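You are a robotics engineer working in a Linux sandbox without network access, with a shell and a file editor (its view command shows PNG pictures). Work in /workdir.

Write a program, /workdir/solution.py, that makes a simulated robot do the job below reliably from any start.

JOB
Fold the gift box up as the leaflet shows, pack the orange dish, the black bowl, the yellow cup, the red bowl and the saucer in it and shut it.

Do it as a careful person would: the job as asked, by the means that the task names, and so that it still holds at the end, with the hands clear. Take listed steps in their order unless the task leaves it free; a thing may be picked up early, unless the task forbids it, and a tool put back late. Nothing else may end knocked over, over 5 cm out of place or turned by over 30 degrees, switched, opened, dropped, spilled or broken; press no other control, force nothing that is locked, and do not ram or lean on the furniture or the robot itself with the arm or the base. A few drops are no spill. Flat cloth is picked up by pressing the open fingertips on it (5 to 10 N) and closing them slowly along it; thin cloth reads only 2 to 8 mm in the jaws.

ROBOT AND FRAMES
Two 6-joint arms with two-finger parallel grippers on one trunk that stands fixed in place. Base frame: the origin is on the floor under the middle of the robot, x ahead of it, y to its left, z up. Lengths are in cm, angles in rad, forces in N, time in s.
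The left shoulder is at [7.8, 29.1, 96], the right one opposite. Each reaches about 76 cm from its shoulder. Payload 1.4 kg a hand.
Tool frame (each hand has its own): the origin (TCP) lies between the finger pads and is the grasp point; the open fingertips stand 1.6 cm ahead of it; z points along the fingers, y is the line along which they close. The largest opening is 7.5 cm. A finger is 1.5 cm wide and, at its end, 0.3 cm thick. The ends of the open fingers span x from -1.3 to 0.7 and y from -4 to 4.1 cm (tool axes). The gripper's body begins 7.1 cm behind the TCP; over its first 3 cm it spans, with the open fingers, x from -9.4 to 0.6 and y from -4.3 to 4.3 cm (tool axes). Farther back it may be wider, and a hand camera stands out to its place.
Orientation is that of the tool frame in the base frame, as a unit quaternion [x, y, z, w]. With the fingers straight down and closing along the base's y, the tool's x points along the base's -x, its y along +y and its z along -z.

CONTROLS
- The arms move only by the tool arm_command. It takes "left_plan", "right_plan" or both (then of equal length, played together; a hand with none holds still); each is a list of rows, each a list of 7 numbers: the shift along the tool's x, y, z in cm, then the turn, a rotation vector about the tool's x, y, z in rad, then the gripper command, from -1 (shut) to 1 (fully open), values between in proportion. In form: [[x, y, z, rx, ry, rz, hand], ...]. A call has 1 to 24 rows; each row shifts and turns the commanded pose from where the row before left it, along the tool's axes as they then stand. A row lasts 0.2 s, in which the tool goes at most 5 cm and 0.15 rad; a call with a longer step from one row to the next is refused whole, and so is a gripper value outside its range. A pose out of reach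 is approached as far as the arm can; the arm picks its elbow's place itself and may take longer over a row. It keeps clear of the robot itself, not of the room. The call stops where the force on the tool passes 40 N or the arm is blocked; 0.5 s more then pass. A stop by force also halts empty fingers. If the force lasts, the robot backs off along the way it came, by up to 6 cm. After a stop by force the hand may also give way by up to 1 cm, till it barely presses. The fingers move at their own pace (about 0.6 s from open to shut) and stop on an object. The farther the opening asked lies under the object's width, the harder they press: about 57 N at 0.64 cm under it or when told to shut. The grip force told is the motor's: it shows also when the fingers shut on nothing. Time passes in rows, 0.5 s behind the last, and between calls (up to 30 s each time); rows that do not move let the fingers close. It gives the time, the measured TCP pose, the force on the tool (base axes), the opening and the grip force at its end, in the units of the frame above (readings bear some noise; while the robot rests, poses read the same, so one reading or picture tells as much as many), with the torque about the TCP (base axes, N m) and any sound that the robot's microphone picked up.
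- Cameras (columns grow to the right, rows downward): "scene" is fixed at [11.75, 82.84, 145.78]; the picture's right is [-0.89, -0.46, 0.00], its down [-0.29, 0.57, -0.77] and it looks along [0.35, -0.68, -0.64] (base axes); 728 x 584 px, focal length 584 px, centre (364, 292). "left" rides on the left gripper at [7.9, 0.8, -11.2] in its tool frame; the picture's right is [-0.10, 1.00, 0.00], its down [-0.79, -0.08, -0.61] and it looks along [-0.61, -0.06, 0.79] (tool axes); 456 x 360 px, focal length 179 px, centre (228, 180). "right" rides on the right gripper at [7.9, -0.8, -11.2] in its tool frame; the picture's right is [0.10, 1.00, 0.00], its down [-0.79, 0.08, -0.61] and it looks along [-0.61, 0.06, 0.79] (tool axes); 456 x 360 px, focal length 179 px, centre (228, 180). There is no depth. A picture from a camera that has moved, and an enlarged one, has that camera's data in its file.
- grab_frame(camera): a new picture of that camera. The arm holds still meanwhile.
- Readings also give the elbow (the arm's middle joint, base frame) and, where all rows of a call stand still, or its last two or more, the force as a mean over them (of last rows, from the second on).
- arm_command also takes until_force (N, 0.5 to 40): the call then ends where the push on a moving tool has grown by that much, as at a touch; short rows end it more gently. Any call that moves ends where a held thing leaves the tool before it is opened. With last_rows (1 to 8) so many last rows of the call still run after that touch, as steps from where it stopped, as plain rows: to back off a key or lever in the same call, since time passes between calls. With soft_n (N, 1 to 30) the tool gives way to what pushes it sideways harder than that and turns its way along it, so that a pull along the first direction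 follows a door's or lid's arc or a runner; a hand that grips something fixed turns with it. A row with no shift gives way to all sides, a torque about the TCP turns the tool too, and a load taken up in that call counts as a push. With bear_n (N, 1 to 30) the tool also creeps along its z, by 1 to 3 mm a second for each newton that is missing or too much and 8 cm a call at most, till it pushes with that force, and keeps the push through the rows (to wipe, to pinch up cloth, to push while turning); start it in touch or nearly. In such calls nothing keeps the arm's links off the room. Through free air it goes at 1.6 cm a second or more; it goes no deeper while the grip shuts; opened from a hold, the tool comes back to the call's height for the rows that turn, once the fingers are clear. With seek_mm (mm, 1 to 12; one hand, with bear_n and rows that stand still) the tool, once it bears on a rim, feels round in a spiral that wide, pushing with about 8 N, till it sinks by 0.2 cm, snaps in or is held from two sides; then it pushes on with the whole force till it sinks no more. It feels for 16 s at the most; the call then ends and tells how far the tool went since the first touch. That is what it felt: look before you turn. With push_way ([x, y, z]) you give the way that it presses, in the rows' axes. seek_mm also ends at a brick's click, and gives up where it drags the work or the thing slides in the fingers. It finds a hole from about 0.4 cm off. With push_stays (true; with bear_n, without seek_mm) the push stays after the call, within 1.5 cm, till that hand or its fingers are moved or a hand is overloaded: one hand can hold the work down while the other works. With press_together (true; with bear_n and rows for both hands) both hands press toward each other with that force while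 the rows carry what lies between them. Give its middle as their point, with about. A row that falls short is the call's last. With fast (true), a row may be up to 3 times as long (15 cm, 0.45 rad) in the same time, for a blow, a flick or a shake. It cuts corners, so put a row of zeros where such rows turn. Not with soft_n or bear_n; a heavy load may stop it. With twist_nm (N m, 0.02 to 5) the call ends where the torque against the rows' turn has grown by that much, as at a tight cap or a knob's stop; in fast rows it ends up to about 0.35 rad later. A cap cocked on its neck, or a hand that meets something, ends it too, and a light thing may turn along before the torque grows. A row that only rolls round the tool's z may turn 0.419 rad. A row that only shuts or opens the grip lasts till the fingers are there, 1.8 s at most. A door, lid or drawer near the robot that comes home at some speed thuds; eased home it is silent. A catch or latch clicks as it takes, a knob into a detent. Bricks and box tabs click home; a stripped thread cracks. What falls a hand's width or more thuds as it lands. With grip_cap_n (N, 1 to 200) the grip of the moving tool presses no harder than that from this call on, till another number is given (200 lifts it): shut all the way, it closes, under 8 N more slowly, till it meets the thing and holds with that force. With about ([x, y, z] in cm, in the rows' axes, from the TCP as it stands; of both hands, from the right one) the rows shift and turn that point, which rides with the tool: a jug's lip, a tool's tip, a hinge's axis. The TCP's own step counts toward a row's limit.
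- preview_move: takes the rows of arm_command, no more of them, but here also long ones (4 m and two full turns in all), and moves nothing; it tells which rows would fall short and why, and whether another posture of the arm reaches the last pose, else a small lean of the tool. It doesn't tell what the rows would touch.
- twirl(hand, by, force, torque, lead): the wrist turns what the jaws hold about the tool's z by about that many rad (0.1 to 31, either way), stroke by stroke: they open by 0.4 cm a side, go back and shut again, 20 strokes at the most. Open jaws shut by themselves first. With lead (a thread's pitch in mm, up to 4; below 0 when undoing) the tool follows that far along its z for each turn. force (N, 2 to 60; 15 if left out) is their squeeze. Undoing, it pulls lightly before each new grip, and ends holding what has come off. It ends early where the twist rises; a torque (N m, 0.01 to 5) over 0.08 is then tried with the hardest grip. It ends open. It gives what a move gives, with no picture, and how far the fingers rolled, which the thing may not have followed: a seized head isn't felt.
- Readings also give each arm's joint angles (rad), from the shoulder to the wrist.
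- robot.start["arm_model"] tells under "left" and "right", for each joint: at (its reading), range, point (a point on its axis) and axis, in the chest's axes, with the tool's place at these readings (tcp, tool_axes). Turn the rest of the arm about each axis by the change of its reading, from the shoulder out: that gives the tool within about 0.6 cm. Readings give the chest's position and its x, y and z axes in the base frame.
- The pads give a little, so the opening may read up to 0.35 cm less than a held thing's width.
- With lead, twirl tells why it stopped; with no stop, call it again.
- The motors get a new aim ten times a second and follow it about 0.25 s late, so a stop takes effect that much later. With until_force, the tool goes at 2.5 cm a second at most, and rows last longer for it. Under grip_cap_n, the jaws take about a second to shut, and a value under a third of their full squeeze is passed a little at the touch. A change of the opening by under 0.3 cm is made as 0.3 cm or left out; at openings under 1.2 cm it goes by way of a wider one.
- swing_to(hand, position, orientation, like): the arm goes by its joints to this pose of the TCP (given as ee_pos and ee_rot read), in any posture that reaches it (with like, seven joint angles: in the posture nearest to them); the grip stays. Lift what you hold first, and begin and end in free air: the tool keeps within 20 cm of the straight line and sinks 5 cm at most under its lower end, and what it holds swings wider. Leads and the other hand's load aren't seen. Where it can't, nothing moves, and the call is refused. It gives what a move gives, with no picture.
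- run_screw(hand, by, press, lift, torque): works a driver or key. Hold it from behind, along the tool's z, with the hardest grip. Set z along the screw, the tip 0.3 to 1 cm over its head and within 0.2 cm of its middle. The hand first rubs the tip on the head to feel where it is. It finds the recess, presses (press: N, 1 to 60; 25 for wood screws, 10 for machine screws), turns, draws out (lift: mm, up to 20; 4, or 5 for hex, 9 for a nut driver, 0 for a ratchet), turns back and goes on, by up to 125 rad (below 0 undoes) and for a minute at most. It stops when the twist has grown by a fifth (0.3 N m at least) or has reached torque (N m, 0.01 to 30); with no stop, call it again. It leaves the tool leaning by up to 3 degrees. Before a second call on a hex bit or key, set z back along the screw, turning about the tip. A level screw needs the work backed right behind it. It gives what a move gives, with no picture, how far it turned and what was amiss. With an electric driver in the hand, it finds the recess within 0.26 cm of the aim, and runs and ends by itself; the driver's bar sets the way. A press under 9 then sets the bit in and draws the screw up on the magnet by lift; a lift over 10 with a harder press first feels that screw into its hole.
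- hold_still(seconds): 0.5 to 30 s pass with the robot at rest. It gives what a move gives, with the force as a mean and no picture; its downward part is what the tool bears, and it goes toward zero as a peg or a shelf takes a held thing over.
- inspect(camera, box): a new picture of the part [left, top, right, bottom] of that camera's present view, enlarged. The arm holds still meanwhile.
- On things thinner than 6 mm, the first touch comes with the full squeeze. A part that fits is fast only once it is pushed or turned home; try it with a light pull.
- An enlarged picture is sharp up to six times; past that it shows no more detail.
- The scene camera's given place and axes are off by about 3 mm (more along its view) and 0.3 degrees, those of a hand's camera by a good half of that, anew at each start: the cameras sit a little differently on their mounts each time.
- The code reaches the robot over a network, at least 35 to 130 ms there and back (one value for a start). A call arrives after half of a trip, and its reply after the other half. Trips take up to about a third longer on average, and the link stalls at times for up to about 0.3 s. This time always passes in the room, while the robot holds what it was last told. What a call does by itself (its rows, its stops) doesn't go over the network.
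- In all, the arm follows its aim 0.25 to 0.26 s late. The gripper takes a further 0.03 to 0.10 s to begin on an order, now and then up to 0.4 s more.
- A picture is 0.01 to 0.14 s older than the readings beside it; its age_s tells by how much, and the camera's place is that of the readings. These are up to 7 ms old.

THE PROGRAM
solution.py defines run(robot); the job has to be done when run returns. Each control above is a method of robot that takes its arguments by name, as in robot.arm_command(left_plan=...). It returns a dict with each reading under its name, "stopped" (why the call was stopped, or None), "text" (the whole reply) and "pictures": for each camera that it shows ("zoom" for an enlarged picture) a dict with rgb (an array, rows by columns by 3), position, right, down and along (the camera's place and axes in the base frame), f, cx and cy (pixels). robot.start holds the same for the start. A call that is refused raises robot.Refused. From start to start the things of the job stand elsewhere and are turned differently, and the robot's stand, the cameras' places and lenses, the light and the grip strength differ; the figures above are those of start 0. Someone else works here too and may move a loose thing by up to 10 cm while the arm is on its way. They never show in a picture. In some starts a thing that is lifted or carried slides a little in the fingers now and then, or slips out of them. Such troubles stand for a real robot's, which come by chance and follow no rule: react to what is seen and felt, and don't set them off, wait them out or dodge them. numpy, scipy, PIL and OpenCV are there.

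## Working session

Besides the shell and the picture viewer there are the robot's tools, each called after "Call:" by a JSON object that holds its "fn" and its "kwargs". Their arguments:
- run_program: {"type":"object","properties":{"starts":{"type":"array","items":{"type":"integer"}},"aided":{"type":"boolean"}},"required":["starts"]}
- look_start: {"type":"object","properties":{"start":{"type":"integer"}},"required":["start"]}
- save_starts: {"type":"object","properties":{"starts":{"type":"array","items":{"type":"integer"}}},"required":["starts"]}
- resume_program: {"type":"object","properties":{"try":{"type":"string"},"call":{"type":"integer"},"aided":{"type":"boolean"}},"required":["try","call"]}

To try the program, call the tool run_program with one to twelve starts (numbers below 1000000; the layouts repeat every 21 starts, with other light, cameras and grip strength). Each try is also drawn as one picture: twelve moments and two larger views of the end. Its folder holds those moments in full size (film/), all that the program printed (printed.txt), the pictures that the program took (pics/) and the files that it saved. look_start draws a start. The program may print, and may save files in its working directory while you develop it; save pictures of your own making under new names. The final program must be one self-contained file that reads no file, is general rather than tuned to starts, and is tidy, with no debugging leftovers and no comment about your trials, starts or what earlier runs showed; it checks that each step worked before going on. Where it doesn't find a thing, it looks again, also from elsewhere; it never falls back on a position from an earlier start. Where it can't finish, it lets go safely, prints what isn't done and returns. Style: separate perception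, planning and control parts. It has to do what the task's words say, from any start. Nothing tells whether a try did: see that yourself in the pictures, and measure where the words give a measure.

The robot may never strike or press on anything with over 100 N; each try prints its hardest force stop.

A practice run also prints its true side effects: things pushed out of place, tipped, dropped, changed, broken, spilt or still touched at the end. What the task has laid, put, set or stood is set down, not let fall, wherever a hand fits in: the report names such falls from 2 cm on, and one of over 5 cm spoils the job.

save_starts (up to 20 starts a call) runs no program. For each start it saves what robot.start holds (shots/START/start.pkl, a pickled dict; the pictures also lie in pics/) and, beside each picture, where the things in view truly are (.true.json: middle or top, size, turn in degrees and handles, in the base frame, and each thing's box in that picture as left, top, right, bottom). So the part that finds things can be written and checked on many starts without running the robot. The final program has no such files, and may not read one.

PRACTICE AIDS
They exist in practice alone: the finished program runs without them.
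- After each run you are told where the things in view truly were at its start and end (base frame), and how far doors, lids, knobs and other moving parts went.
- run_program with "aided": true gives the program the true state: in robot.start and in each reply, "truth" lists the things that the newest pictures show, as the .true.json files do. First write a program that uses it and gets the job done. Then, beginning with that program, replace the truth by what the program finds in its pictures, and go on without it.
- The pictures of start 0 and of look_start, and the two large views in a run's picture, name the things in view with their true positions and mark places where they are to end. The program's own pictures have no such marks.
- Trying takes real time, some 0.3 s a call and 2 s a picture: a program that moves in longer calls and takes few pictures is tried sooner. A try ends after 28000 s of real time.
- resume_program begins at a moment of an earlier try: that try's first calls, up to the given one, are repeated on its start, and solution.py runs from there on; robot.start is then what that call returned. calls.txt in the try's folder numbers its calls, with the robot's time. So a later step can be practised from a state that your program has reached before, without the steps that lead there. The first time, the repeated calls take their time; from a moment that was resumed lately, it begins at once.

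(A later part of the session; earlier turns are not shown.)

```bash
cd /workdir; sed -n 430,800p src/d_plan.py
```

```text
        return [first.but(box.rot @ vec(0, -1.5, 0))] + others


class Break(Fold):
    """Folds the narrow wall top, which wouldn't give before the inner wall does, in jaws that reach down to its crease."""

    touched = Raise.touched
    TILT, FRONT = 45 * DEG, 38 * DEG

    def __init__(self):
        super().__init__("inner wall", SQUARE + self.TILT - self.FRONT)

    def styles(self, box):
        return itertools.product(self.places, (1, -1), LEANS[2:-2])

    def support(self, box, style):
        return [box.point((x, -8, 0)) for x in (-4, 4)]

    def outcome(self, box):
        return with_front(box, 50, 46, 18)

    def shape(self, box, angle):
        front = np.interp(angle, (self.peak - 25 * DEG, self.peak), (box.fold("front wall"), self.FRONT))
        return box.copy(**{"front wall": front, "wall top": angle - box.angles["inner wall"]})

    def shapes(self, box):
        return [self.shape(box, angle) for angle in self.angles(box)]

    def goal(self, box, style, angle):
        """The inner fingertip just under the crease, the jaws at an angle to the front wall."""
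        shape = self.shape(box, angle)
        crease = self.section(shape, style)
        moment = 19.0 * min(1.0, (angle - box.fold("inner wall")) / (10 * DEG))
        return Goal(crease.origin + CARD / 2 * crease.up - 0.2 * crease.out + crease.corner * UP,
                    crease.spin(angle - SQUARE) @ crease.upright, TIP - crease.outer * 0.3, 0.0,
                    -moment / 5.1 / math.cos(shape.fold("front wall")) * UP, moment * crease.axis)

    def astride(self, box, style, angle, opening):
        return unloaded(self.goal(box, style, angle)).but(opening=opening)

    def goals(self, box, style):
        first, *others = self.angles(box)
        return [self.astride(box, style, first, 2.2)] + [self.goal(box, style, angle) for angle in others]


class Tuck(Raise):
    """Rolls the inner wall over the ears with one finger, then pinches both walls till the tabs are home."""

    holding = Hold([(0, 4), (-3.5, 4), (3.5, 4), (0, 11), (0, 17)], 16.0)
    OUT = 2.9

    def __init__(self):
        super().__init__(3 * SQUARE)

    def stages(self, box):
        front, top, inner = self.rest(box)
        return [(front, top, inner, 1, 0), (75, top + 10, inner + 8, 3, 1.5), (88, top + 22, inner + 14, 3, 4),
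                (90, 92, 55, 2, 6), (90, 85, 95, 0, 7)]

    def roll(self, angle):
        return float(np.interp(angle / DEG, (200, 255), (self.ROLL, 0)))

    def opening(self, angle, snug):
        return float(np.interp(angle / DEG, (172, 192), (5.6, snug)))

    def outcome(self, box):
        return with_front(box, 90, 74, 105)

    def pinch(self, box, style, height, width, press):
        """The inner fingertip at a height, a width away from the front wall's face."""
        goal = self.goal(box, style, self.peak)
        point = box.point((box.local(goal.point)[0], width - 8.82, height + 0.5 * abs(math.sin(style[2]))))
        return Goal(point, goal.rot, TIP + np.sign(goal.at - TIP) * width / 2, width, -press * UP)


class Seat(Fold):
    """Presses on the top of the front wall till the tabs click home."""

    touched = Raise.touched
    HEIGHT = 5.4

    def __init__(self):
        super().__init__("inner wall", math.pi)

    def styles(self, box):
        return itertools.product((-3, 0, 3), (1, -1), LEANS[2:-2])

    def support(self, box, style):
        return [box.point((style[0], -8, 0))]

    def shapes(self, box):
        return [box]

    def outcome(self, box):
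        box = with_front(box, 90, 90, 90)
        box.locked = True
        return box

    def goals(self, box, style):
        along, flip, lean = style
        return [Goal(box.point((along, -8.15, self.HEIGHT)), box.rot @ ry(lean) @ axes(-UP, (0, flip, 0)),
                     TIP, 0.0, -20 * UP)]


class Lift(Fold):
    """Begins to fold the back wall up, lifting the lid by its flap."""

    holding = Steady()
    touched = ["flap"]
    OUT, FLEX = 2.0, 6 * DEG

    def __init__(self, peak=46 * DEG):
        super().__init__("back wall", peak)

    def styles(self, box):
        return itertools.product((-3, 0, 3), (1, -1), LEANS)

    def outcome(self, box):
        return box.copy(**{"back wall": 13 * DEG, "lid": 5 * DEG})

    def shape(self, box, angle):
        flex = self.FLEX * min(1.0, (angle - box.fold("back wall")) / (13 * DEG))
        return box.copy(**{"back wall": angle, "lid": box.fold("lid") + flex})

    def shapes(self, box):
        return [self.shape(box, angle) for angle in self.angles(box)]

    def goal(self, box, style, angle, opening=0.0):
        flap = Section(self.shape(box, angle), "flap", *style)
        goal = flap.grip(flap.rest, self.OUT, opening)
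        return goal if opening else goal.but(force=1.2 * flap.up)

    def goals(self, box, style):
        first, *others = self.angles(box)
        return [self.goal(box, style, first, 2.4)] + [self.goal(box, style, angle) for angle in others]

    def ready(self, goal, distance):
        return unloaded(goal).backed(distance)


class Push(Fold):
    """Pushes the lifted lid up with shut fingers, which folds the back wall."""

    holding = Steady()
    touched = ["lid", "flap"]

    def __init__(self, peak=100 * DEG):
        super().__init__("lid", peak)

    def styles(self, box):
        return itertools.product((-3, 0, 3), (1, -1), LEANS[1:-1], vec(-33, -45) * DEG)

    def rest(self, box):
        """The lid's angle to the table."""
        return box.fold("back wall") + box.fold("lid")

    def outcome(self, box):
        return box.copy(**{"back wall": 46 * DEG, "lid": 8 * DEG})

    def shape(self, box, angle):
        back = min(SQUARE, box.fold("back wall") + 0.85 * (angle - self.rest(box)))
        return box.copy(**{"back wall": back, "lid": angle - back})

    def angles(self, box):
        return np.linspace(self.rest(box), self.peak, 3)

    def shapes(self, box):
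        return [self.shape(box, angle) for angle in self.angles(box)]

    def goal(self, box, style, angle):
        """The fingers' side against the lid's end at first, their tips on its face later."""
        wall = Section(box, "back wall", *style)
        corner = self.shape(box, angle).hinge("flap")[0] + style[0] * wall.axis
        finger = wall.spin(max(angle, SQUARE + wall.roll))
        bite = np.interp(angle / DEG, (120, 150), (3.2, 5.5))
        return Goal(corner - finger @ (bite * wall.out + (CARD + wall.corner) * UP), wall.spin(wall.roll) @ wall.upright,
                    TIP, 0.0, 1.5 * wall.spin(angle)[:, 2])

    def goals(self, box, style):
        first, *others = [self.goal(box, style, angle) for angle in self.angles(box)]
        return [first.but(-unit(first.force))] + others

    def ready(self, goal, distance):
        return unloaded(goal).backed(distance)


class Shoehorn(Steady):
    """Holds the front wall and leans away from the lid, so that the flap lands on the inner finger.

    As the hand rolls up again, that finger guides the flap in behind the wall.
    """

    touched = Steady.touched + ["flap"]
    WIDE, STEEP = 48 * DEG, 24 * DEG

    def styles(self, box):
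        return itertools.product([(x, -8.33) for x in (-3.5, 0, 3.5)], [vec(0, lean, 0) for lean in LEANS[2:-2]],
                                 (0, math.pi))

    def leaning(self, box, style, lean, slack=0.0, press=0.0):
        """The outer fingertip stays on the wall's face, and the inner finger lies on its top."""
        upright = super().goals(box, style)[0].rot
        opening = 0.98 * math.cos(lean) + 1.9 * math.sin(lean) + slack
        outer = vec(0, -np.sign(upright[:, 1] @ box.rot[:, 1]), 0)
        return Goal(box.point((style[0][0], -8.82, 3.45)), turn(box.rot[:, 0] * lean) @ upright,
                    TIP + outer * opening / 2, opening, -press * UP)

    def goals(self, box, style):
        wide, steep = (self.leaning(box, style, lean) for lean in (self.WIDE, self.STEEP))
        return 3 * super().goals(box, style) + [wide, wide, steep, wide.backed(4)]


class Shut(Push):
    """Pushes the raised lid over and down."""

    holding = Shoehorn()
    UPRIGHT = 118 * DEG         # up to here the lid would tip the box if that weren't held fast
    LANDED, GUIDED = 157 * DEG, 170 * DEG

    def __init__(self):
        super().__init__(math.pi)

    def outcome(self, box):
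        return box.copy(**{"back wall": SQUARE, "lid": SQUARE, "flap": SQUARE})

    def angles(self, box):
        first = self.rest(box)
        return [first, max(first, 95 * DEG), max(first, self.UPRIGHT), 138 * DEG, self.LANDED, 166 * DEG, self.peak]


class Grasp(Task):
    """Has the jaws round a dish that stands at one of some spots, given in the box frame.

    The hand leans toward a heading, about the line along which it closes.
    """

    BITE = 1.1          # of the fingertips beyond the rim

    def __init__(self, name, spots, spare):
        self.name, self.dish, self.spots = name, DISHES[name], spots
        self.width = 2 * self.dish.radius
        self.opening = min(FULL_OPENING, self.width + spare)

    def styles(self, box):
        return itertools.product(self.spots, np.arange(24) * 15 * DEG, vec(-8, 0, 12, 24, 32, 40) * DEG)

    def grip(self, style):
        """What can't change while the dish is held."""
        return style[2]

    def awkwardness(self, style):
        return abs(style[2])

    def goal(self, centre, heading, lean):
        """The pads at the rim of a dish whose foot is at a point of the base frame."""
        return Goal(centre + (self.dish.height - 0.1) * UP, rz(heading) @ ry(-lean) @ DOWN,
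                    TIP - self.BITE * vec(0.3, 0, 1), self.opening)

    def goals(self, box, style):
        goal = self.goal(box.point(style[0]), box.yaw + style[1], *style[2:])
        return [goal, goal.but(7 * UP)]


class Nip(Grasp):
    """Has the jaws astride the wall of a dish, which lets the hand lean farther."""

    def __init__(self, name, spots, leans):
        super().__init__(name, spots, 0.0)
        self.width, self.opening, self.leans = 0.3, 1.9, leans

    def styles(self, box):
        return itertools.product(self.spots, np.arange(24) * 15 * DEG, self.leans, (1, -1))

    def grip(self, style):
        return style[3]

    def goal(self, centre, heading, lean, flip):
        rim = centre + rz(heading) @ vec(0.15 - self.dish.radius, 0, self.dish.height)
        bite = (self.dish.height - 0.15 - (self.opening / 2 + 0.25) * math.sin(48 * DEG)) / math.cos(48 * DEG)
        return Goal(rim, rz(heading) @ ry(-lean) @ axes(-UP, (0, flip, 0)), TIP - bite * UP, self.opening)


class Park(Grasp):
    """Puts a dish, which is taken in a way that the planner sets, somewhere else on the table."""

    taken = None

    def __init__(self, name, spots):
        super().__init__(name, spots, 1.5)

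    def taking(self, box, centre):
        return Grasp(self.name, [box.local(centre)], 2.6)


class Draw(Nip):
    """Brings a far dish nearer, holding it by its wall."""

    taken = None

    def __init__(self, name, spots):
        super().__init__(name, spots, [DISHES[name].flare])

    def taking(self, box, centre):
        return Nip(self.name, [box.local(centre)], vec(40, 48, 56) * DEG)


class Pack(Park):
    """Puts a dish in a free corner of the box, or the last one in the middle."""

    MIDDLE, HALF = vec(0, 0.5), vec(6.3, 7.0)       # of the floor that the wings and the flap leave free
    LAST = list(DISHES)[-1]
    brush = 0.4

    def __init__(self, name, box):
        radius = DISHES[name].radius
        corner = unit(self.HALF - radius) * (radius + DISHES[self.LAST].radius + 0.8)
        slots = [vec(0, 0)] if name == self.LAST else [corner * (x, y) for x in (-1, 1) for y in (-1, 1)]
        spots = sorted((self.eased(self.MIDDLE + slot, radius, box) for slot in slots), key=lambda row: -row[0])
        Grasp.__init__(self, name, [spot for gap, spot in spots if gap > min(0.1, spots[0][0] - 0.1)], 0.7)

    def eased(self, slot, radius, box):
        """The gap to the other dishes and the spot, at or near a slot."""
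        spots = level_grid(vec(*slot, CARD), (1.6, 1.61), 0.2).reshape(-1, 3)
        gaps = np.minimum((self.HALF + 0.6 - radius - np.abs(spots[:, :2] - self.MIDDLE)).min(1), 0.6)
        for name, centre in box.contents.items():
            gaps = np.minimum(gaps, np.linalg.norm(spots - centre, axis=1) - radius - DISHES[name].radius)
        best = np.argmax(gaps - 0.2 * np.linalg.norm(spots[:, :2] - slot, axis=1))
        return gaps[best], spots[best]

    def outcome(self, box):
        box = box.copy()
        box.contents[self.name] = min(self.spots, key=lambda spot: (spot[1], spot[0]))
        return box


def next_task(box, sides):
    """What the leaflet and the packing ask for next; None when the box is shut."""
    angle = {name: value / DEG for name, value in box.angles.items()}

    def erect(name, least, peak):
        if angle[name] < 13:
            return Prise(name, box)
        if angle[name] < 48:
            return Bend(name, 112 * DEG)
        return Flatten(name, peak * DEG) if angle[name] < least else None

    def steps_in_order():
        if not box.locked:
            if angle["front wall"] < 30:
                yield erect(sides[0], 0, 0)
                if box.fold("inner wall") < 11 * DEG:
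                    yield Prise("inner wall", box)
                yield from (erect(side, 78, 152) for side in sides[::-1])
                ears = [f"{side} {end} ear" for end in ("front", "back") for side in ("near", "far")]
                yield from (Swing(ear, 148 * DEG) for ear in ears if angle[ear] < 72)
                yield Raise()
            if angle["wall top"] + angle["inner wall"] < 45:
                yield Break()
            yield Tuck() if angle["wall top"] + angle["inner wall"] < 155 else Seat()
        lid = angle["back wall"] + angle["lid"]
        if lid < 8:
            yield from (erect(wing, 90, 168) for wing in ("near wing", "far wing"))
            yield erect("flap", 66, 132)
            yield Lift()
        if lid < 36:
            yield Push()
        yield from (Pack(name, box) for name in DISHES if name not in box.contents)
        if lid < 172:
            yield Shut()

    return next(filter(None, steps_in_order()), None)
```

```bash
cd /workdir; cat src/d_plan2.py
```

```text
# ======================================================================================
# Planning: reach, clearance, routes and the place of the box
# ======================================================================================
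# A margin is positive when all is well; one unit is about a centimetre or a tenth of a radian.

HAND_PLANES = [np.unique(ConvexHull(part).equations.round(5), axis=0) for part in hand_hulls(0.0)[4:]]
PLATFORM_FRONT, PLATFORM_TOP = 16.3, 89.0
BENT_ELBOW = 0.68
AMPLE = 1.5


def strain(margin):
    """What a short margin costs."""
    return np.where(margin > 0, np.maximum(0, AMPLE - margin) ** 2 / AMPLE, math.inf)


def raised_points(box, touched=()):
    """Points of the card and the contents that stand above the table, and which of them lie on certain panels."""
    points = np.vstack([card_points(box)] + [box.point(spot) + DISHES[name].points for name, spot in box.contents.items()])
    gripped = np.zeros(len(points), bool)
    gripped[:len(CARD_PANEL)] = np.isin(CARD_PANEL, [NAMES.index(name) for name in touched])
    raised = points[:, 2] > TABLE + 0.6
    return points[raised], gripped[raised]


def hand_margin(goal, points, gripped):
    """Clearance of the hand from the table and from points, of which some may be between the jaws."""
    local = (points - goal.tcp) @ goal.rot
    from_finger = np.column_stack([local[:, 0], np.abs(local[:, 1]) - goal.opening / 2, local[:, 2]])[~gripped]
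    margin = AMPLE
    for k, planes in enumerate(HAND_PLANES):
        near = from_finger if k < 4 else local
        if len(near):
            margin = min(margin, (near @ planes[:, :3].T + planes[:, 3]).max(1).min() - (0.1 if k < 3 else 0.5))
    for k, hull in enumerate(hand_hulls(goal.opening)):
        if k not in (0, 4):
            margin = min(margin, (hull @ goal.rot[2]).min() + goal.tcp[2] - TABLE - (0.4 if k in (1, 5) else 1.0))
    return margin


def posture_margin(q):
    return np.minimum(10 * joint_margin(q) - 1, np.nan_to_num(10 * (q[..., 2] - BENT_ELBOW), nan=-9))


def balls_gap(first, second):
    """The least gap between two sets of balls, for any leading axes."""
    (a, radii), (b, other_radii) = first, second
    squares = dot(a, a)[..., None] + dot(b, b)[..., None, :] - 2 * a @ b.swapaxes(-1, -2)
    return (np.sqrt(np.maximum(squares, 0)) - radii[:, None] - other_radii).min((-1, -2))


def platform_margin(balls):
    centres, radii = balls
    beyond = np.maximum(centres[..., [0, 2]] - vec(PLATFORM_FRONT, PLATFORM_TOP), 0)
    return (np.linalg.norm(beyond, axis=-1) - radii)[..., :-4].min(-1) - 1.5


def place_rotations(places):
    out, side = arm_plane(places[:, 2])
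    return np.stack([out, side, 0 * out + UP], -1)


def at_places(points, places):
    """Points of a box that stands at the origin, for each of many places (rows of x, y and yaw)."""
    return points @ place_rotations(places).swapaxes(1, 2) + (places * vec(1, 1, 0))[:, None]


def path_between(start, end):
    count = np.linalg.norm((end - start) * vec(1, 1, 20)) + 1
    return start + steps(0, 1, 1 / count)[:, None] * (end - start)


class Way:
    """One hand and one style for a task, with the goals for a box that stands at the origin."""

    def __init__(self, hand, style, goals, support, cost, tall):
        self.hand, self.style, self.support, self.cost, self.tall = hand, style, np.array(support), cost, tall
        self.opening = max(goal.opening for goal in goals)
        self.tcps, self.rots, self.points, self.forces, self.moments = (
            np.array([getattr(goal, key) for goal in goals]) for key in ("tcp", "rot", "point", "force", "moment"))


class Planner:
    CARRY_COST, PARK_COST, RETRY_COST, CLOSED = 2.5, 1.5, 0.6, 30.0
    GRID = np.stack(np.meshgrid(np.arange(26, 57, 3), np.arange(-24, 13, 4), np.arange(-40, 41, 10) * DEG,
                                indexing="ij"), -1)

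    def __init__(self, room):
        self.room = room
        self.sides = ["near side", "far side"]
        self.maps = {}
        self.tried = Counter()

    # ---- One task ----

    def room_margin(self, balls):
        centres, radii = balls
        return np.minimum(platform_margin(balls), (self.room.leaflet_distance(centres) - radii).min(-1) - 0.5)

    def in_the_way(self, balls, names):
        """For each dish, whether an arm comes too near it; the last axes of the balls are goal, ball and place."""
        centres, radii = balls
        return [(self.room.dish_distance(name, centres) - radii).min((-1, -2)) < 0.8 for name in names]

    def ways(self, task, box, shapes):
        """The ways in which a hand keeps clear of the box itself, the least awkward first."""
        box = box.placed(0, 0, 0)
        clouds = [raised_points(shape.placed(0, 0, 0), task.touched) for shape in shapes]
        points = clouds[0][0]
        tall = cKDTree(points) if len(clouds) == 1 and (points[:, 2] > TABLE + 10).any() else None
        ways = []
        for style in task.styles(box):
            goals = task.goals(box, style)
            margin = task.brush + min(hand_margin(goal, *cloud) for goal, cloud in zip(itertools.cycle(goals), clouds))
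            cost = task.awkwardness(style) + strain(margin)
            if margin > 0:
                ways += [Way(hand, style, goals, task.support(box, style),
                             cost + self.RETRY_COST * self.tried[str(task), hand, str(style)], tall)
                         for hand in task.hands]
        return sorted(ways, key=lambda way: way.cost)

    def note(self, task):
        """Should a task be needed again, other ways than those it has had are the better."""
        self.tried[str(task), task.way.hand, str(task.way.style)] += 1

    def rate(self, way, places, index, dishes=()):
        """Of the places with some indices, those where a way is open; its cost and the arm's balls there.

        The balls are those of the arm as it lies and as it is commanded.
        """
        rots = place_rotations(places[index])
        q = inverse(way.hand, at_places(way.tcps, places[index]), rots[:, None] @ way.rots)
        margin = np.minimum(posture_margin(q).min(1),
                            self.room.table_margin(at_places(way.support, places[index])).min(1) * 2 - 2)
        index, rots, q, margin = (array[margin > 0] for array in (index, rots, q, margin))
        if len(index) == 0:
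            return index, margin, None
        lag = give(way.hand, q, at_places(way.points, places[index]), way.forces @ rots.swapaxes(1, 2),
                   way.moments @ rots.swapaxes(1, 2))
        lying, commanded = (arm_balls(way.hand, posture, way.opening) for posture in (q, q + lag))
        margins = [10 * joint_margin(q + lag), 20 * (0.28 - np.linalg.norm(lag[..., 3:], axis=-1)),
                   self.room_margin(lying), platform_margin(commanded)]
        if way.tall:
            local = (lying[0][..., -10:, :] - (places[index] * vec(1, 1, 0))[:, None, None]) @ rots[:, None]
            margins.append((way.tall.query(local, distance_upper_bound=10)[0] - lying[1][-10:]).min(-1))
        cost = way.cost + strain(np.minimum(margin, np.min(margins, (0, 2))))
        cost = cost + self.PARK_COST * 2 * sum(self.in_the_way(lying, dishes))
        return index, cost, (np.concatenate([lying[0], commanded[0]], 2), np.tile(lying[1], 2))

    def best(self, task, box, places, depth, dishes=()):
        """For each place the least cost of a task, with the worker's and the holder's way.

        Holders are sought for that many of each hand's best ways.
        """
        shapes, everywhere = task.shapes(box), np.arange(len(places))
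        costs = {hand: np.full((len(places), depth), math.inf) for hand in HANDS}
        workers = {hand: np.full((len(places), depth), None) for hand in HANDS}
        centres = {}
        for way in self.ways(task, box, shapes):
            known = costs[way.hand]
            index, cost, balls = self.rate(way, places, everywhere[known.max(1) > way.cost], dishes)
            better = cost < known[index].max(1)
            if better.any():
                slots = index[better], known[index[better]].argmax(1)
                centres.setdefault(way.hand, np.zeros((*known.shape, *balls[0].shape[1:])))[slots] = balls[0][better]
                known[slots], workers[way.hand][slots] = cost[better], way
        total, chosen = np.full(len(places), math.inf), np.full((len(places), 2), None)

        def offer(index, cost, hand, holder):
            better = cost.min(1) < total[index]
            index, slots = index[better], cost[better].argmin(1)
            total[index], chosen[index, 0], chosen[index, 1] = cost[better].min(1), workers[hand][index, slots], holder

        if not task.holding:
            for hand in HANDS:
                offer(everywhere, costs[hand], hand, None)
        for holder in self.ways(task.holding, box, shapes) if task.holding else ():
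            hand = OTHER[holder.hand]
            index, cost, balls = self.rate(holder, places, everywhere[costs[hand].min(1) + holder.cost < total], dishes)
            if len(index):
                gaps = balls_gap((centres[hand][index], balls[1]), (balls[0][:, None], balls[1])).min(-1)
                offer(index, costs[hand][index] + cost[:, None] + strain(gaps / 2 - 1.2), hand, holder)
        return total, chosen

    def choose(self, task, box):
        """Gives a task its best way where the box stands; returns the cost."""
        cost, chosen = self.best(task, box, box.place[None], 12 if task.holding else 1, list(self.room.dishes))
        task.way, task.holder = chosen[0]
        return cost[0]

    def by_grip(self, task, box):
        """The best cost and way of grasping a dish, for each hand and grip."""
        others, found = [name for name in self.room.dishes if name != task.name], {}
        for way in self.ways(task, box, task.shapes(box)):
            key = way.hand, task.grip(way.style)
            if way.cost < found.get(key, [math.inf])[0]:
                cost = self.rate(way, box.place[None], np.arange(1), others)[1].min(initial=math.inf)
                if cost < found.get(key, [math.inf])[0]:
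                    found[key] = cost, way
        return found

    def choose_transfer(self, task, box):
        """Gives a task that moves a dish its best ways of taking it and of putting it down; returns the cost."""
        takes = self.by_grip(task.taking(box, self.room.dishes[task.name]), box)
        puts = self.by_grip(task, box)
        options = [(takes[key][0] + puts[key][0], takes[key][1], puts[key][1]) for key in takes if key in puts]
        cost, task.taken, task.way = min(options, key=lambda row: row[0], default=(math.inf, None, None))
        return cost

    def parking(self, name, box, path=()):
        """The task of putting a dish within easy reach, clear of the box where it is and where it will go."""
        card = at_places(card_points(box.placed(0, 0, 0))[::3], np.array([box.place, *path]))
        spots = level_grid(vec(45, 0, TABLE), (24, 66), 2.0).reshape(-1, 3)
        clearance = cKDTree(card.reshape(-1, 3)[:, :2]).query(spots[:, :2])[0] - DISHES[name].radius
        margins = [clearance - 3, self.room.table_margin(spots) - 4.5, self.room.leaflet_distance(spots) - 9,
                   np.linalg.norm(spots - self.room.dishes[name], axis=1) - 5]
        margins += [self.room.dish_distance(other, spots) - 6.5 for other in self.room.dishes if other != name]
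        chosen = []
        for hand in HANDS:
            merit = (np.minimum(clearance, 14) - 0.3 * np.abs(np.linalg.norm((spots - arm_base(hand))[:, :2], axis=1) - 42)
                     - 0.06 * np.linalg.norm(spots - self.room.dishes[name], axis=1))
            merit[np.min(margins, 0) < 0] = -math.inf
            for _ in range(2):
                if merit.max() > -math.inf:
                    chosen.append(spots[merit.argmax()])
                    merit[np.linalg.norm(spots - chosen[-1], axis=1) < 8] = -math.inf
        for kind in (Park, Draw):
            task = kind(name, [box.local(spot) for spot in chosen])
            if self.choose_transfer(task, box) < math.inf:
                return task
        raise Failed(f"the {name} can't be moved")

    # ---- The whole job ----

    def remaining(self, box):
        """The tasks that are left, each with the box as it should be by then."""
        tasks = []
        while task := next_task(box, self.sides):
            if isinstance(task, Pack) and task.name in self.room.dishes:
                task.hands = [min(HANDS, key=lambda hand: np.linalg.norm(self.room.dishes[task.name] - arm_base(hand)))]
            tasks.append((task, box))
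            box = task.outcome(box)
        return tasks

    def standing_room(self, box, places):
        """Where the box has its floor on the table and is clear of the leaflet."""
        floor = np.column_stack([PANELS["floor"].outline, [TABLE] * 4])
        card = card_points(box.placed(0, 0, 0))[::5]
        return ((self.room.table_margin(at_places(floor, places)).min(1) > 0.8)
                & (self.room.leaflet_distance(at_places(card, places)).min(1) > 1.5))

    def cost_map(self, task, box, anew=False):
        """A task's cost at each place of the grid, with a share of the cost round it, as the box may slide."""
        key = str(task), tuple(task.hands)
        if anew or key not in self.maps:
            places = self.GRID.reshape(-1, 3)
            cost, free = np.full(len(places), self.CLOSED), self.standing_room(box, places)
            cost[free] = np.minimum(self.best(task, box, places[free], 2 if task.holding else 1)[0], self.CLOSED)
            around = uniform_filter(np.minimum(cost, cost.min() + 5).reshape(self.GRID.shape[:3]), 3, mode="nearest")
            self.maps[key] = cost + 0.3 * np.maximum(0, around.ravel() - cost)
        return self.maps[key]

    def swept_dishes(self, box, path):
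        """The dishes that the box would meet on a path, or that its raised lid would keep the hands from."""
        card = at_places(card_points(box.placed(0, 0, 0))[::2], path[::-2])
        berth = np.full(card.shape[:2], 2.5)
        berth[0, card[0, :, 2] > TABLE + 8] = 9.0
        return [name for name in self.room.dishes if (self.room.dish_distance(name, card * vec(1, 1, 0)) < berth).any()]

    def carriers(self, box):
        """The open ways of holding the box by a side where it stands, with their costs."""
        found = []
        for side in self.sides:
            if box.fold(side) > 12 * DEG:
                task = Carry(side, box, None)
                for way in self.ways(task, box, task.shapes(box)):
                    cost = self.rate(way, box.place[None], np.arange(1), list(self.room.dishes))[1].min(initial=math.inf)
                    if cost < math.inf:
                        found.append((cost, side, way))
        return sorted(found, key=lambda row: row[0])

    def carrying(self, box, target, carriers):
        """The cost and the task of sliding the box to a place."""
        path, best = path_between(box.place, target), (math.inf, None)
        if self.standing_room(box, path[len(path) // 2:]).all():
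            for first_cost, side, way in carriers:
                if first_cost < best[0]:
                    index, costs, _ = self.rate(way, path, np.arange(len(path)))
                    if len(index) == len(path) and max(first_cost, costs.max()) < best[0]:
                        best = max(first_cost, costs.max()), Carry(side, box, path)
                        best[1].way = way
        return best

    def relocation(self, box, tasks, cost_here):
        """The task of moving the box, if the rest of the job is the easier for it."""
        places, later = self.GRID.reshape(-1, 3), 0.0
        for task, shape in tasks[:0:-1]:
            later = later + self.cost_map(task, shape)
            later = np.minimum(later, later.min() + self.CARRY_COST + 1)
        apart = np.linalg.norm((places - box.place) * vec(1, 1, 20), axis=1)
        outdated = isinstance(tasks[0][0], Pack) and cost_here > 2.5
        now = self.cost_map(*tasks[0], outdated)
        best_total, best = min(cost_here, self.CLOSED + 5) + (later + 0 * apart)[apart.argmin()], None
        totals, carriers = now + later + self.CARRY_COST + 0.04 * apart, None
        for k in np.argsort(totals)[:150]:
            if totals[k] < best_total and apart[k] > 2 and now[k] < self.CLOSED:
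                carriers = self.carriers(box) if carriers is None else carriers
                path = path_between(box.place, places[k])
                total = totals[k] + self.PARK_COST * len(self.swept_dishes(box, path))
                if total < best_total:
                    cost, task = self.carrying(box, places[k], carriers)
                    if total + cost / 2 < best_total:
                        best_total, best = total + cost / 2, task
        return best

    def pick_first_side(self, box):
        """The box can't be moved until one side is up."""
        def cost(side):
            prise = Prise(side, box)
            return self.choose(prise, box) + self.choose(Bend(side, SQUARE), prise.outcome(box))

        self.sides.sort(key=cost)

    def plan(self, box):
        """The next task with its ways: one of the job's, or moving the box or a dish to make room for it."""
        tasks = self.remaining(box)
        if not tasks:
            return None
        task = tasks[0][0]
        cost = self.choose(task, box)
        carry = self.relocation(box, tasks, cost) if max(map(box.fold, self.sides)) > 12 * DEG else None
        if carry:
            for name in self.swept_dishes(box, carry.path):
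                return self.parking(name, box, carry.path)
            task = carry
        elif cost == math.inf:
            raise Failed(f"no hand can {task}")
        elif isinstance(task, Pack):
            return task if self.choose_transfer(task, box) < cost + 4 else self.parking(task.name, box)
        elif isinstance(task, Lift):
            for name in self.swept_dishes(Push().outcome(box), box.place[None]):
                return self.parking(name, box)
        for way in filter(None, (task.way, task.holder)):
            balls = self.rate(way, box.place[None], np.arange(1))[2]
            lying = balls[0][:, :, :len(balls[1]) // 2], balls[1][:len(balls[1]) // 2]
            for name, near in zip(self.room.dishes, self.in_the_way(lying, self.room.dishes)):
                if near[0]:
                    return self.parking(name, box, carry.path if carry else ())
        return task

    # ---- Routes and lookouts ----

    def clearance(self, hand, opening, box, other_balls, held=None):
        """A function that tells how clear of everything an arm is in its postures."""
        tree = cKDTree(np.vstack([raised_points(box)[0], box.point((0, 0, 0))]))

        def margins(q):
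            centres, radii = balls = arm_balls(hand, q, opening)
            distances = [centres[..., 2] - TABLE, tree.query(centres, distance_upper_bound=15)[0]]
            distances += [self.room.dish_distance(name, centres) for name in self.room.dishes if name != held]
            return np.min([self.room_margin(balls), (np.min(distances, 0) - radii).min(-1),
                           balls_gap(balls, other_balls) - 2], 0)

        return margins

    def route(self, hand, start, end, margins):
        """Goals that take a hand from one posture to another, clear of everything."""
        def lifted(q, height):
            tcp, rot = forward(hand, q)
            raised = inverse(hand, tcp + height * UP, rot)
            return raised if posture_margin(raised) > -0.5 else q - vec(0, height / 50, 0, 0, 0, 0)

        if joint_margin(end) < -0.05:
            raise Setback(f"the {hand} hand's goal is out of reach")
        generator = np.random.default_rng(0)
        ends = np.minimum(margins(np.array([start, end])), 2.5) - 0.3
        for attempt in range(600):
            height = (0, 4, 8, 14, 20)[attempt % 5]
            vias = [start, lifted(start, height), lifted(end, height), end]
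            if attempt >= 5:
                via = (vias[1] + vias[2]) / 2 + generator.normal(size=6) * min(0.6, 0.1 + attempt / 300)
                if posture_margin(via) < 0:
                    continue
                vias.insert(2, via)
            path = np.array([a + part * (b - a) for a, b in zip(vias, vias[1:])
                             for part in steps(0, 1, 0.07 / (np.abs((b - a) * vec(1, 1, 1, 0.6, 0.6, 0.6)).max() + 1e-6))])
            tcps, rots = forward(hand, path)
            wanted = np.min([ends[k] + 0.3 * np.linalg.norm(tcps - forward(hand, q)[0], axis=1)
                             for k, q in enumerate((start, end))], 0)
            if (margins(path) >= np.minimum(wanted, 2.5)).all():
                return [Goal(tcp + rot @ TIP, rot) for tcp, rot in zip(tcps, rots)]
        raise Setback(f"no clear route for the {hand} hand")

    def lookout(self, hand, target, bearing, margins):
        """A goal from which the hand's camera sees a point, if it can from a bearing off the arm's own."""
        own = math.atan2(*(target - arm_base(hand))[1::-1])
        for distance, part, lean in itertools.product((33, 40, 48), (1, 0.5, 0), vec(0, 15, -15, 30, 45) * DEG):
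            rot = rz(own + part * bearing) @ ry(-lean) @ DOWN
            goal = Goal(target, rot, CAMERA_PLACE + distance * CLEAR_SIGHT, FULL_OPENING)
            q = inverse(hand, goal.tcp, rot)
            if posture_margin(q) > 0.5 and margins(q) > 3:
                return goal.but(point=goal.tcp + rot @ TIP, at=TIP)
        return None
```

```bash
cd /workdir; cat src/c_see.py
```

```text
# ======================================================================================
# Perception: the box, and the errors of arms and cameras
# ======================================================================================

def rim_samples(spacing=0.6):
    """Points on the panels' rims: panel, place, outward normal, and the crease they lie on."""
    rows = []
    loops = [(name, panel.outline, 1) for name, panel in PANELS.items()]
    loops += [("floor", np.array(slot), -1) for slot in SLOTS]
    for name, outline, sense in loops:
        for a, b in zip(outline, np.roll(outline, -1, 0)):
            length = np.linalg.norm(b - a)
            count = int(length / spacing)
            normal = vec(b[1] - a[1], a[0] - b[0]) / length
            if inside(outline, ((a + b) / 2 + 0.02 * normal)[None])[0] == (sense > 0):
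                normal = -normal
            for i in range(count):
                point = a + (b - a) * (i + 0.5) / count
                beyond = (point + 0.05 * normal)[None]
                crease = 0
                for other, panel in PANELS.items():
                    if other != name and sense > 0 and inside(panel.outline, beyond)[0]:
                        crease = max(NAMES.index(other), NAMES.index(name))
                rows.append((NAMES.index(name), *point, 0, *normal, 0, crease))
    rows = np.array(rows)
    return rows[:, 0].astype(int), rows[:, 1:4], rows[:, 4:7], rows[:, 7].astype(int)


RIM_PANEL, RIM_POINT, RIM_NORMAL, RIM_CREASE = rim_samples()


def carried_by(name):
    """Indices of a panel and of all that hang on it."""
    group = [name]
    for other, panel in PANELS.items():
        if panel.parent in group:
            group.append(other)
    return [NAMES.index(n) for n in group]


CARRIED = {name: np.isin(np.arange(len(NAMES)), carried_by(name)) for name in NAMES}
CARD_CHROMA = vec(0.27, -0.38)      # log(R / G) and log(B / G) of brown card in white light


class View:
    """A picture with its camera, whose pose is corrected by a small twist about a pivot."""

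    def __init__(self, picture, pivot, twist_per_state):
        self.rgb = np.asarray(picture["rgb"])
        self.log = np.log(cv2.GaussianBlur(self.rgb.astype(np.float32), (0, 0), 0.7) + 6)
        self.given_at = np.array(picture["position"], float)
        self.given_rot = axes(picture["along"], picture["right"])
        self.f = float(picture["f"])
        self.centre = vec(picture["cx"], picture["cy"]) - 0.5
        self.pivot = pivot
        self.twist_per_state = twist_per_state
        self.hidden = np.zeros(self.rgb.shape[:2], np.uint8)
        self.card = CARD_CHROMA

    def correct(self, state):
        twist = self.twist_per_state @ state
        spin = turn(twist[3:])
        self.rot = spin @ self.given_rot
        self.moved_pivot = self.pivot + twist[:3]
        self.at = self.moved_pivot + spin @ (self.given_at - self.pivot)

    def project(self, points):
        """Pixels and depths of points."""
        local = (np.asarray(points, float) - self.at) @ self.rot
        depth = local[..., 2]
        return self.centre + self.f * local[..., :2] / np.maximum(depth, 0.5)[..., None], depth

    def on_level(self, pixels, height):
        """Where the rays of pixels meet a level plane."""
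        flat = (np.asarray(pixels, float) - self.centre) / self.f
        rays = np.concatenate([flat, np.ones_like(flat[..., :1])], -1) @ self.rot.T
        return self.at + rays * ((height - self.at[2]) / np.minimum(rays[..., 2:], -1e-3))

    def hide(self, hull, grow):
        """Marks what a convex body covers."""
        pixels, depth = self.project(hull)
        if depth.min() > 1.0:
            outline = cv2.convexHull(np.clip(pixels, -5000, 5000).astype(np.int32))
            cv2.fillConvexPoly(self.hidden, outline, 1)
            cv2.polylines(self.hidden, [outline], True, 1, max(1, int(2 * grow * self.f / depth.mean())))

    def shows(self, points, border=3):
        pixels, depth = self.project(points)
        height, width = self.hidden.shape
        column, row = np.round(pixels).astype(int).T
        within = ((depth > 3) & (column >= border) & (column < width - border)
                  & (row >= border) & (row < height - border))
        return within & (self.hidden[row.clip(0, height - 1), column.clip(0, width - 1)] == 0)

    def sample(self, image, pixels):
        pixels = pixels.astype(np.float32)
        return cv2.remap(image, pixels[..., 0], pixels[..., 1], cv2.INTER_LINEAR,
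                         borderMode=cv2.BORDER_REPLICATE)


def chroma(log):
    return np.stack([log[..., 0] - log[..., 1], log[..., 2] - log[..., 1]], -1)


def card_likeness(log, card):
    off = chroma(log) - card
    along = off @ unit(card)
    across = off @ unit((card[1], -card[0]))
    return np.exp(-0.5 * ((along / 0.2) ** 2 + (across / 0.09) ** 2))


def rough_card_likeness(log):
    """The same for card under any light."""
    off = chroma(log) - CARD_CHROMA
    along, across = off @ unit(CARD_CHROMA), off @ unit((CARD_CHROMA[1], -CARD_CHROMA[0]))
    return np.exp(-0.5 * ((along / 0.2) ** 2 + (across / 0.11) ** 2))


def visible_rims(box, view, wanted=None):
    """The rim points on the faces that the camera sees: index, place and normal in the picture."""
    frames = box.frames()
    rots = np.array([frames[n][0] for n in NAMES])
    shifts = np.array([frames[n][1] for n in NAMES])
    folded = np.array([True] + [abs(box.angles[n]) > 0.6 for n in NAMES[1:]])
    keep = folded[RIM_CREASE] if wanted is None else folded[RIM_CREASE] & wanted[RIM_PANEL]
    index = np.flatnonzero(keep)
    rot = rots[RIM_PANEL[index]]
    points = np.einsum("nij,nj->ni", rot, RIM_POINT[index]) + shifts[RIM_PANEL[index]]
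    normals = np.einsum("nij,nj->ni", rot, RIM_NORMAL[index])
    sight = view.at - points
    facing = np.einsum("ni,ni->n", sight, rot[:, :, 2]) / np.linalg.norm(sight, axis=1)
    points = points + np.sign(facing)[:, None] * rot[:, :, 2] * CARD / 2
    concave = (RIM_CREASE[index] > 0) & (facing > 0)
    points = points - concave[:, None] * normals * CARD / 2
    good = view.shows(points) & (np.abs(facing) > 0.1)
    for k, name in enumerate(NAMES):
        eye = (view.at - shifts[k]) @ rots[k]
        spot = (points - 0.1 * normals - shifts[k]) @ rots[k]
        behind = good & (spot[:, 2] * np.sign(eye[2]) < -0.05) & (RIM_PANEL[index] != k)
        if behind.any():
            part = (spot[behind, 2] / (spot[behind, 2] - eye[2]))[:, None]
            good[behind] = ~inside(PANELS[name].outline, (spot[behind] * (1 - part) + eye * part)[:, :2])
    index, points, normals, rot = index[good], points[good], normals[good], rot[good]
    pixels = view.project(points)[0]
    along = view.project(points + 0.1 * np.cross(rot[:, :, 2], normals))[0] - pixels
    across = np.stack([along[:, 1], -along[:, 0]], 1) / (np.linalg.norm(along, axis=1)[:, None] + 1e-9)
    outward = view.project(points + 0.1 * normals)[0] - pixels
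    across *= np.sign(np.einsum("ni,ni->n", across, outward))[:, None]
    return index, points, pixels, across


def edge_strength(view, pixels, across, reach):
    """How much each place on the normals looks like the end of a card face, within +-reach px."""
    steps = np.arange(-reach - 3, reach + 4)
    line = pixels[:, None] + steps[None, :, None] * across[:, None]
    along = np.stack([across[:, 1], -across[:, 0]], 1)[:, None]
    log = sum(view.sample(view.log, line + k * along) for k in (-1.5, 0, 1.5)) / 3
    step = log[:, 4:-2] - log[:, 2:-4]
    contrast = np.abs(step.mean(2)) + np.linalg.norm(chroma(step), axis=2)
    strength = card_likeness(log[:, :-6], view.card) * contrast / (contrast + 0.25)
    return strength * (view.sample(view.hidden, line[:, 3:-3]) == 0)


def learn_card_colour(box, view):
    """Takes the card's colour in this picture from where the box should be."""
    _, _, pixels, across = visible_rims(box, view)
    if len(pixels) > 10:
        log = view.sample(view.log, pixels[:, None] - across[:, None] * vec(4, 9, 15)[:, None])
        log = log.reshape(-1, 3)
        colours = chroma(log)[np.linalg.norm(chroma(log) - CARD_CHROMA, axis=1) < 0.28]
        if len(colours) > 20:
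            view.card = np.median(colours, 0)


def match_rims(box, view, reach, wanted=None):
    """Pairs rim points with edges in the picture: index, point, normal, miss (px) and weight."""
    index, points, pixels, across = visible_rims(box, view, wanted)
    if len(index) == 0:
        return index, points, across, np.zeros(0), np.zeros(0)
    strength = edge_strength(view, pixels, across, reach + 1)
    middle = strength[:, 1:-1]
    peaks = middle * (middle >= strength[:, :-2]) * (middle >= strength[:, 2:])
    offsets = np.arange(-reach, reach + 1)
    best = (peaks * np.exp(-0.5 * (offsets / reach) ** 2)).argmax(1)
    rows = np.arange(len(index))
    low, top, high = (strength[rows, best + k] for k in range(3))
    miss = offsets[best] + np.clip(0.5 * (high - low) / (2 * top - low - high + 1e-6), -0.5, 0.5)
    weight = np.clip((peaks[rows, best] - 0.12) / 0.3, 0, 1) * np.where(RIM_CREASE[index] > 0, 0.3, 1)
    return index, points, across, miss, weight


def rim_support(box, view, wanted):
    """Evidence for a state of the box: rim points on edges count for it, the others against."""
    index, _, pixels, across = visible_rims(box, view, wanted)
    if len(index) == 0:
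        return 0.0
    reach = int(np.clip(round(0.15 * view.f / np.linalg.norm(view.at - box.point(UP))), 1, 8))
    strength = edge_strength(view, pixels, across, reach).max(1)
    return float(((np.minimum(strength, 0.6) - 0.2) * np.where(RIM_CREASE[index], 0.3, 1)).sum())


def silhouette_points(box, view):
    """Points that should look like card (+1), and points of the table round it that shouldn't (-1)."""
    card = card_points(box)[::4]
    grid = np.array(list(itertools.product(np.arange(-19, 19.1, 1.5), np.arange(-25, 40, 1.5), [0])))
    table = grid @ box.rot.T + box.point((0, 0, 0))
    table = table[cKDTree(card[:, :2]).query(table[:, :2])[0] < 5]
    free = np.ones(len(table), bool)
    for name, (rot, shift) in box.frames().items():
        eye, spot = (view.at - shift) @ rot, (table - shift) @ rot
        part = (spot[:, 2] / (spot[:, 2] - eye[2]))[:, None]
        free &= ~inside(PANELS[name].outline, (spot * (1 - part) + eye * part)[:, :2])
    return np.vstack([card, table[free]]), np.repeat([1.0, -1.0], [len(card), free.sum()])


def silhouette_scores(box, view, points, signs, likeness, changes):
    """How well the card's silhouette fits, for many twists of the camera with shifts of the box."""
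    spins = Rotation.from_rotvec(changes[:, 3:6]).as_matrix()
    yaws = Rotation.from_rotvec(changes[:, 8:9] * UP).as_matrix()
    middle = box.point((0, 0, 0))
    centres = middle + changes[:, 6:9] * vec(1, 1, 0) - view.moved_pivot - changes[:, :3]
    moved = ((points - middle) @ yaws.swapaxes(1, 2) + centres[:, None]) @ spins + view.moved_pivot
    pixels, depth = view.project(moved)
    values = cv2.remap(likeness, *pixels.astype(np.float32).transpose(2, 0, 1), cv2.INTER_NEAREST) * (depth > 3)
    return (values * signs + 0.5 * (values == 0)).sum(1)


class Fit:
    """An estimate from one picture, with the rim points that agree and its distance from the prior."""

    def __init__(self, mean, cov, matched, visible, surprise):
        self.mean, self.cov, self.matched, self.surprise = mean, cov, matched, surprise
        self.share = matched / (visible + 3)
        self.merit = matched - 2 * (visible - matched) - surprise


class Belief:
    """Joint estimate, with covariance, of the box and of the errors of arms and scene camera.

    An arm's part holds joint offsets (6), a shift (3), sag under its own weight (3), give under
    load (6) and a local remainder (6) that fades as the arm moves on.
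    """

    ARM = {"left": slice(0, 24), "right": slice(24, 48)}
    SCENE = slice(48, 54)
    INDEX = {name: 54 + i for i, name in enumerate(["x", "y", "yaw"] + NAMES[1:])}
    LOCAL_SPREAD = np.repeat([0.13, 0.004], 3)

    def __init__(self):
        arm = np.concatenate([[0.01] * 3, [0.05] * 3, [1.0] * 3, [0.02] * 3, [0.06] * 6, self.LOCAL_SPREAD])
        spread = np.concatenate([arm, arm, [0.35] * 3, [0.005] * 3, [9, 10, 0.35], [0.003] * 14])
        self.mean = np.zeros(len(spread))
        self.mean[self.INDEX["x"]] = 43.0       # the box is first looked for in front of the robot
        self.cov = np.diag(spread ** 2)
        self.locked, self.contents = False, {}
        for part in self.ARM.values():
            self.mean[part][12:18] = 0.1
            self.tie_shift_to_offsets(part)

    def tie_shift_to_offsets(self, part):
        """The readings place a downward tool to about a centimetre, whatever its turn's error."""
        hand = "left" if part.start == 0 else "right"
        q = inverse(hand, vec(40, 15 * HANDS[hand], TABLE + 8), np.diag([-1.0, 1, -1]))
        rows = self.arm_twist(hand, q, np.zeros(6))[:3]
        gain = self.cov @ rows.T @ np.linalg.inv(rows @ self.cov @ rows.T + 0.7 ** 2 * np.eye(3))
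        self.cov = self.cov - gain @ rows @ self.cov

    def arm_twist(self, hand, q, strain):
        """The matrix that gives, from the state, the twist of the true tool from the read one."""
        tcp, rot, (shoulder, elbow, pitch, wrist) = arm_chain(hand, q)
        jac = jacobian(hand, q, tcp)
        out = rz(-HANDS[hand] * q[0])[:, 0]
        levers = vec((pitch + 0.5 * elbow - 1.5 * shoulder) @ out / 50 - 1, (pitch - elbow) @ out / 25 - 1,
                     (wrist + 3 * rot[:, 2] - pitch) @ out / 10)
        matrix = np.zeros((6, len(self.mean)))
        matrix[:, self.ARM[hand]] = np.hstack([jac, np.eye(6, 3), jac[:, 1:4] * levers, -jac * strain, np.eye(6)])
        return matrix

    def arm_moved(self, hand, joint_change):
        local = np.arange(self.ARM[hand].stop - 6, self.ARM[hand].stop)
        keep = math.exp(-np.linalg.norm(joint_change * vec(2, 2, 2, 1, 1, 0.5)) / 1.0)
        self.mean[local] *= keep
        self.cov[local] *= keep
        self.cov[:, local] *= keep
        self.cov[local, local] += (1 - keep ** 2) * self.LOCAL_SPREAD ** 2

    @property
    def box(self):
        value = {name: float(self.mean[i]) for name, i in self.INDEX.items()}
        return Box(value.pop("x"), value.pop("y"), value.pop("yaw"), value, self.locked, self.contents)

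    def spread(self, name):
        return math.sqrt(self.cov[self.INDEX[name], self.INDEX[name]])

    def unsure(self):
        return [name for name in NAMES[1:] if self.spread(name) > 0.06]

    def expect(self, name, value, spread):
        """Starts a quantity anew from a guess."""
        i = self.INDEX[name]
        self.mean[i], self.cov[i], self.cov[:, i] = value, 0, 0
        self.cov[i, i] = spread ** 2

    def loosen(self, name, spread):
        self.cov[self.INDEX[name], self.INDEX[name]] += spread ** 2

    def loosen_place(self, shift):
        for name, spread in (("x", shift), ("y", shift), ("yaw", shift / 12)):
            self.loosen(name, spread)

    def search(self, view, seed=0):
        """Moves the estimate to where the card's silhouette fits the picture, however far that is."""
        view.correct(self.mean)
        box, generator = self.box, np.random.default_rng(seed)
        points, signs = silhouette_points(box, view)
        likeness = np.tanh(2 * np.log(rough_card_likeness(view.log) / 0.25 + 1e-3)) * (view.hidden == 0)
        rows = np.vstack([view.twist_per_state, np.eye(len(self.mean))[[self.INDEX[k] for k in ("x", "y", "yaw")]]])
        prior = rows @ self.cov @ rows.T + 1e-10 * np.eye(9)
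        root, mean, cov = np.linalg.cholesky(prior), np.zeros(9), 2.5 * np.eye(9)
        for count in (1200, 500, 400, 300, 300, 300, 300):
            draws = generator.multivariate_normal(mean, cov, count)
            scores = silhouette_scores(box, view, points, signs, likeness.astype(np.float32), draws @ root.T)
            best = draws[np.argsort(dot(draws, draws) - scores)[:35]]
            mean, cov = best.mean(0), 1.2 * np.cov(best.T) + 0.1 * cov
        self.mean = self.mean + self.cov @ rows.T @ np.linalg.solve(prior, root @ mean)

    def rim_rows(self, box, view, span, wanted):
        """Linearised equations from a view, and the counts of matched and of visible rim points."""
        reach = int(np.clip(span * view.f / np.linalg.norm(view.at - box.point(UP)), 2, 40))
        index, points, across, miss, weight = match_rims(box, view, reach, wanted)
        pixels, depth = view.project(points)
        lateral = dot(across, pixels - view.centre)
        grad = np.column_stack([view.f * across, -lateral]) / depth[:, None] @ view.rot.T
        rows = np.hstack([-grad, np.cross(grad, points - view.moved_pivot)]) @ view.twist_per_state
        rows[:, self.INDEX["x"]], rows[:, self.INDEX["y"]] = grad[:, 0], grad[:, 1]
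        rows[:, self.INDEX["yaw"]] = np.cross(points - box.point(UP), grad)[:, 2]
        frames = box.frames()
        for name in NAMES[1:]:
            rot, shift = frames[name]
            moment = np.cross(points - rot @ PANELS[name].hinge - shift, grad) @ (rot @ PANELS[name].axis)
            rows[:, self.INDEX[name]] = moment * CARRIED[name][RIM_PANEL[index]]
        noise = np.hypot(0.5, 0.06 * view.f / depth)
        cut = RIM_CREASE[index] == 0
        matched = cut & (weight > 0.3) & (np.abs(miss) < 2.5 * noise)
        return rows / noise[:, None], miss / noise, weight, np.maximum(1, 0.3 * reach / noise), matched.sum(), cut.sum()

    def fit(self, view, prior, span, wanted=None):
        """Draws the model onto the edges that lie within span cm of it."""
        precision = np.linalg.inv(self.cov)
        spans = [span]
        while spans[-1] > 0.26:
            spans.append(max(0.25, spans[-1] * 0.75))
        for span in [spans[0]] + spans + [0.25]:
            view.correct(self.mean)
            rows, miss, weight, width, matched, visible = self.rim_rows(self.box, view, span, wanted)
            step = np.zeros(len(prior))
            for _ in range(3):
                trust = 0.25 * weight * np.minimum(width, 3) / (width ** 2 + (miss - rows @ step) ** 2)
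                normal = (rows.T * trust) @ rows + precision
                step = np.linalg.solve(normal, (rows.T * trust) @ miss + precision @ (prior - self.mean))
            self.mean = self.mean + step
        view.correct(self.mean)
        cov = np.linalg.inv(normal)
        return Fit(self.mean, (cov + cov.T) / 2, matched, visible, (self.mean - prior) @ precision @ (self.mean - prior))

    def scan(self, view, name, known):
        """Tries the angles of one crease and takes the best supported."""
        i, box = self.INDEX[name], self.box
        step = 0.22 / max(4.0, PANELS[name].length * (3 if name in ("back wall", "front wall") else 1))
        angles = np.arange(-0.25, 2.2, step)
        scores = [rim_support(box.copy(**{name: a}), view, CARRIED[name] & known)
                  - 2 * math.log1p(((a - self.mean[i]) / self.spread(name)) ** 2 / 4) for a in angles]
        self.mean[i] = angles[int(np.argmax(scores))]

    def attempt(self, view, prior, span):
        """Fits the panels whose angles are known, then finds the others one by one."""
        unsure = self.unsure()

        def known():
            return ~np.any([CARRIED[name] for name in unsure] + [np.zeros(len(NAMES), bool)], 0)

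        view.correct(self.mean)
        learn_card_colour(self.box, view)
        fit = self.fit(view, prior, span, known())
        if not unsure:
            return fit
        while unsure:
            self.scan(view, unsure.pop(0), known())
        return self.fit(view, prior, 0.5)

    def update(self, view, least_share=0.7):
        """Takes in a picture.  Where it doesn't show the box as believed, nothing changes."""
        prior, fits = self.mean.copy(), []
        for seed in range(4):
            self.mean = prior.copy()
            if seed:
                self.search(view, seed)
            fits.append(self.attempt(view, prior, (0.8, 0.8, 1.3, 0.5)[seed]))
            if fits[-1].share > 0.88 and fits[-1].surprise < 25 and (seed or fits[-1].matched > 120):
                break
        best = self.last_fit = max(fits, key=lambda fit: fit.merit)
        good = best.matched >= 30 and best.share >= least_share and best.surprise < 80
        self.mean, self.cov = (best.mean, best.cov) if good else (prior, self.cov)
        view.correct(self.mean)
        return good

    def expect_angles(self, box, spreads):
        """Starts some creases anew from those of a box."""
        for name, spread in spreads.items():
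            self.expect(name, box.angles[name], spread)

    def recognise(self, view, guesses):
        """Takes in a picture under the best of several guesses, each a box with the spreads of some creases."""
        before, results = (self.mean, self.cov), []
        for guess in guesses:
            self.mean, self.cov = before[0].copy(), before[1].copy()
            self.expect_angles(*guess)
            if self.update(view):
                results.append(self.last_fit)
        if results:
            self.last_fit = max(results, key=lambda fit: fit.merit)
        self.mean, self.cov = (self.last_fit.mean, self.last_fit.cov) if results else before
        view.correct(self.mean)
        return bool(results)

    def find_again(self, view):
        """Takes in a picture that shows the box clearly, though some way from where it was believed to be."""
        before = self.mean.copy(), self.cov.copy()
        self.loosen_place(5.0)
        if self.update(view, 0.8) and self.last_fit.matched >= 70:
            return True
        self.mean, self.cov = before
        view.correct(self.mean)
        return False
```

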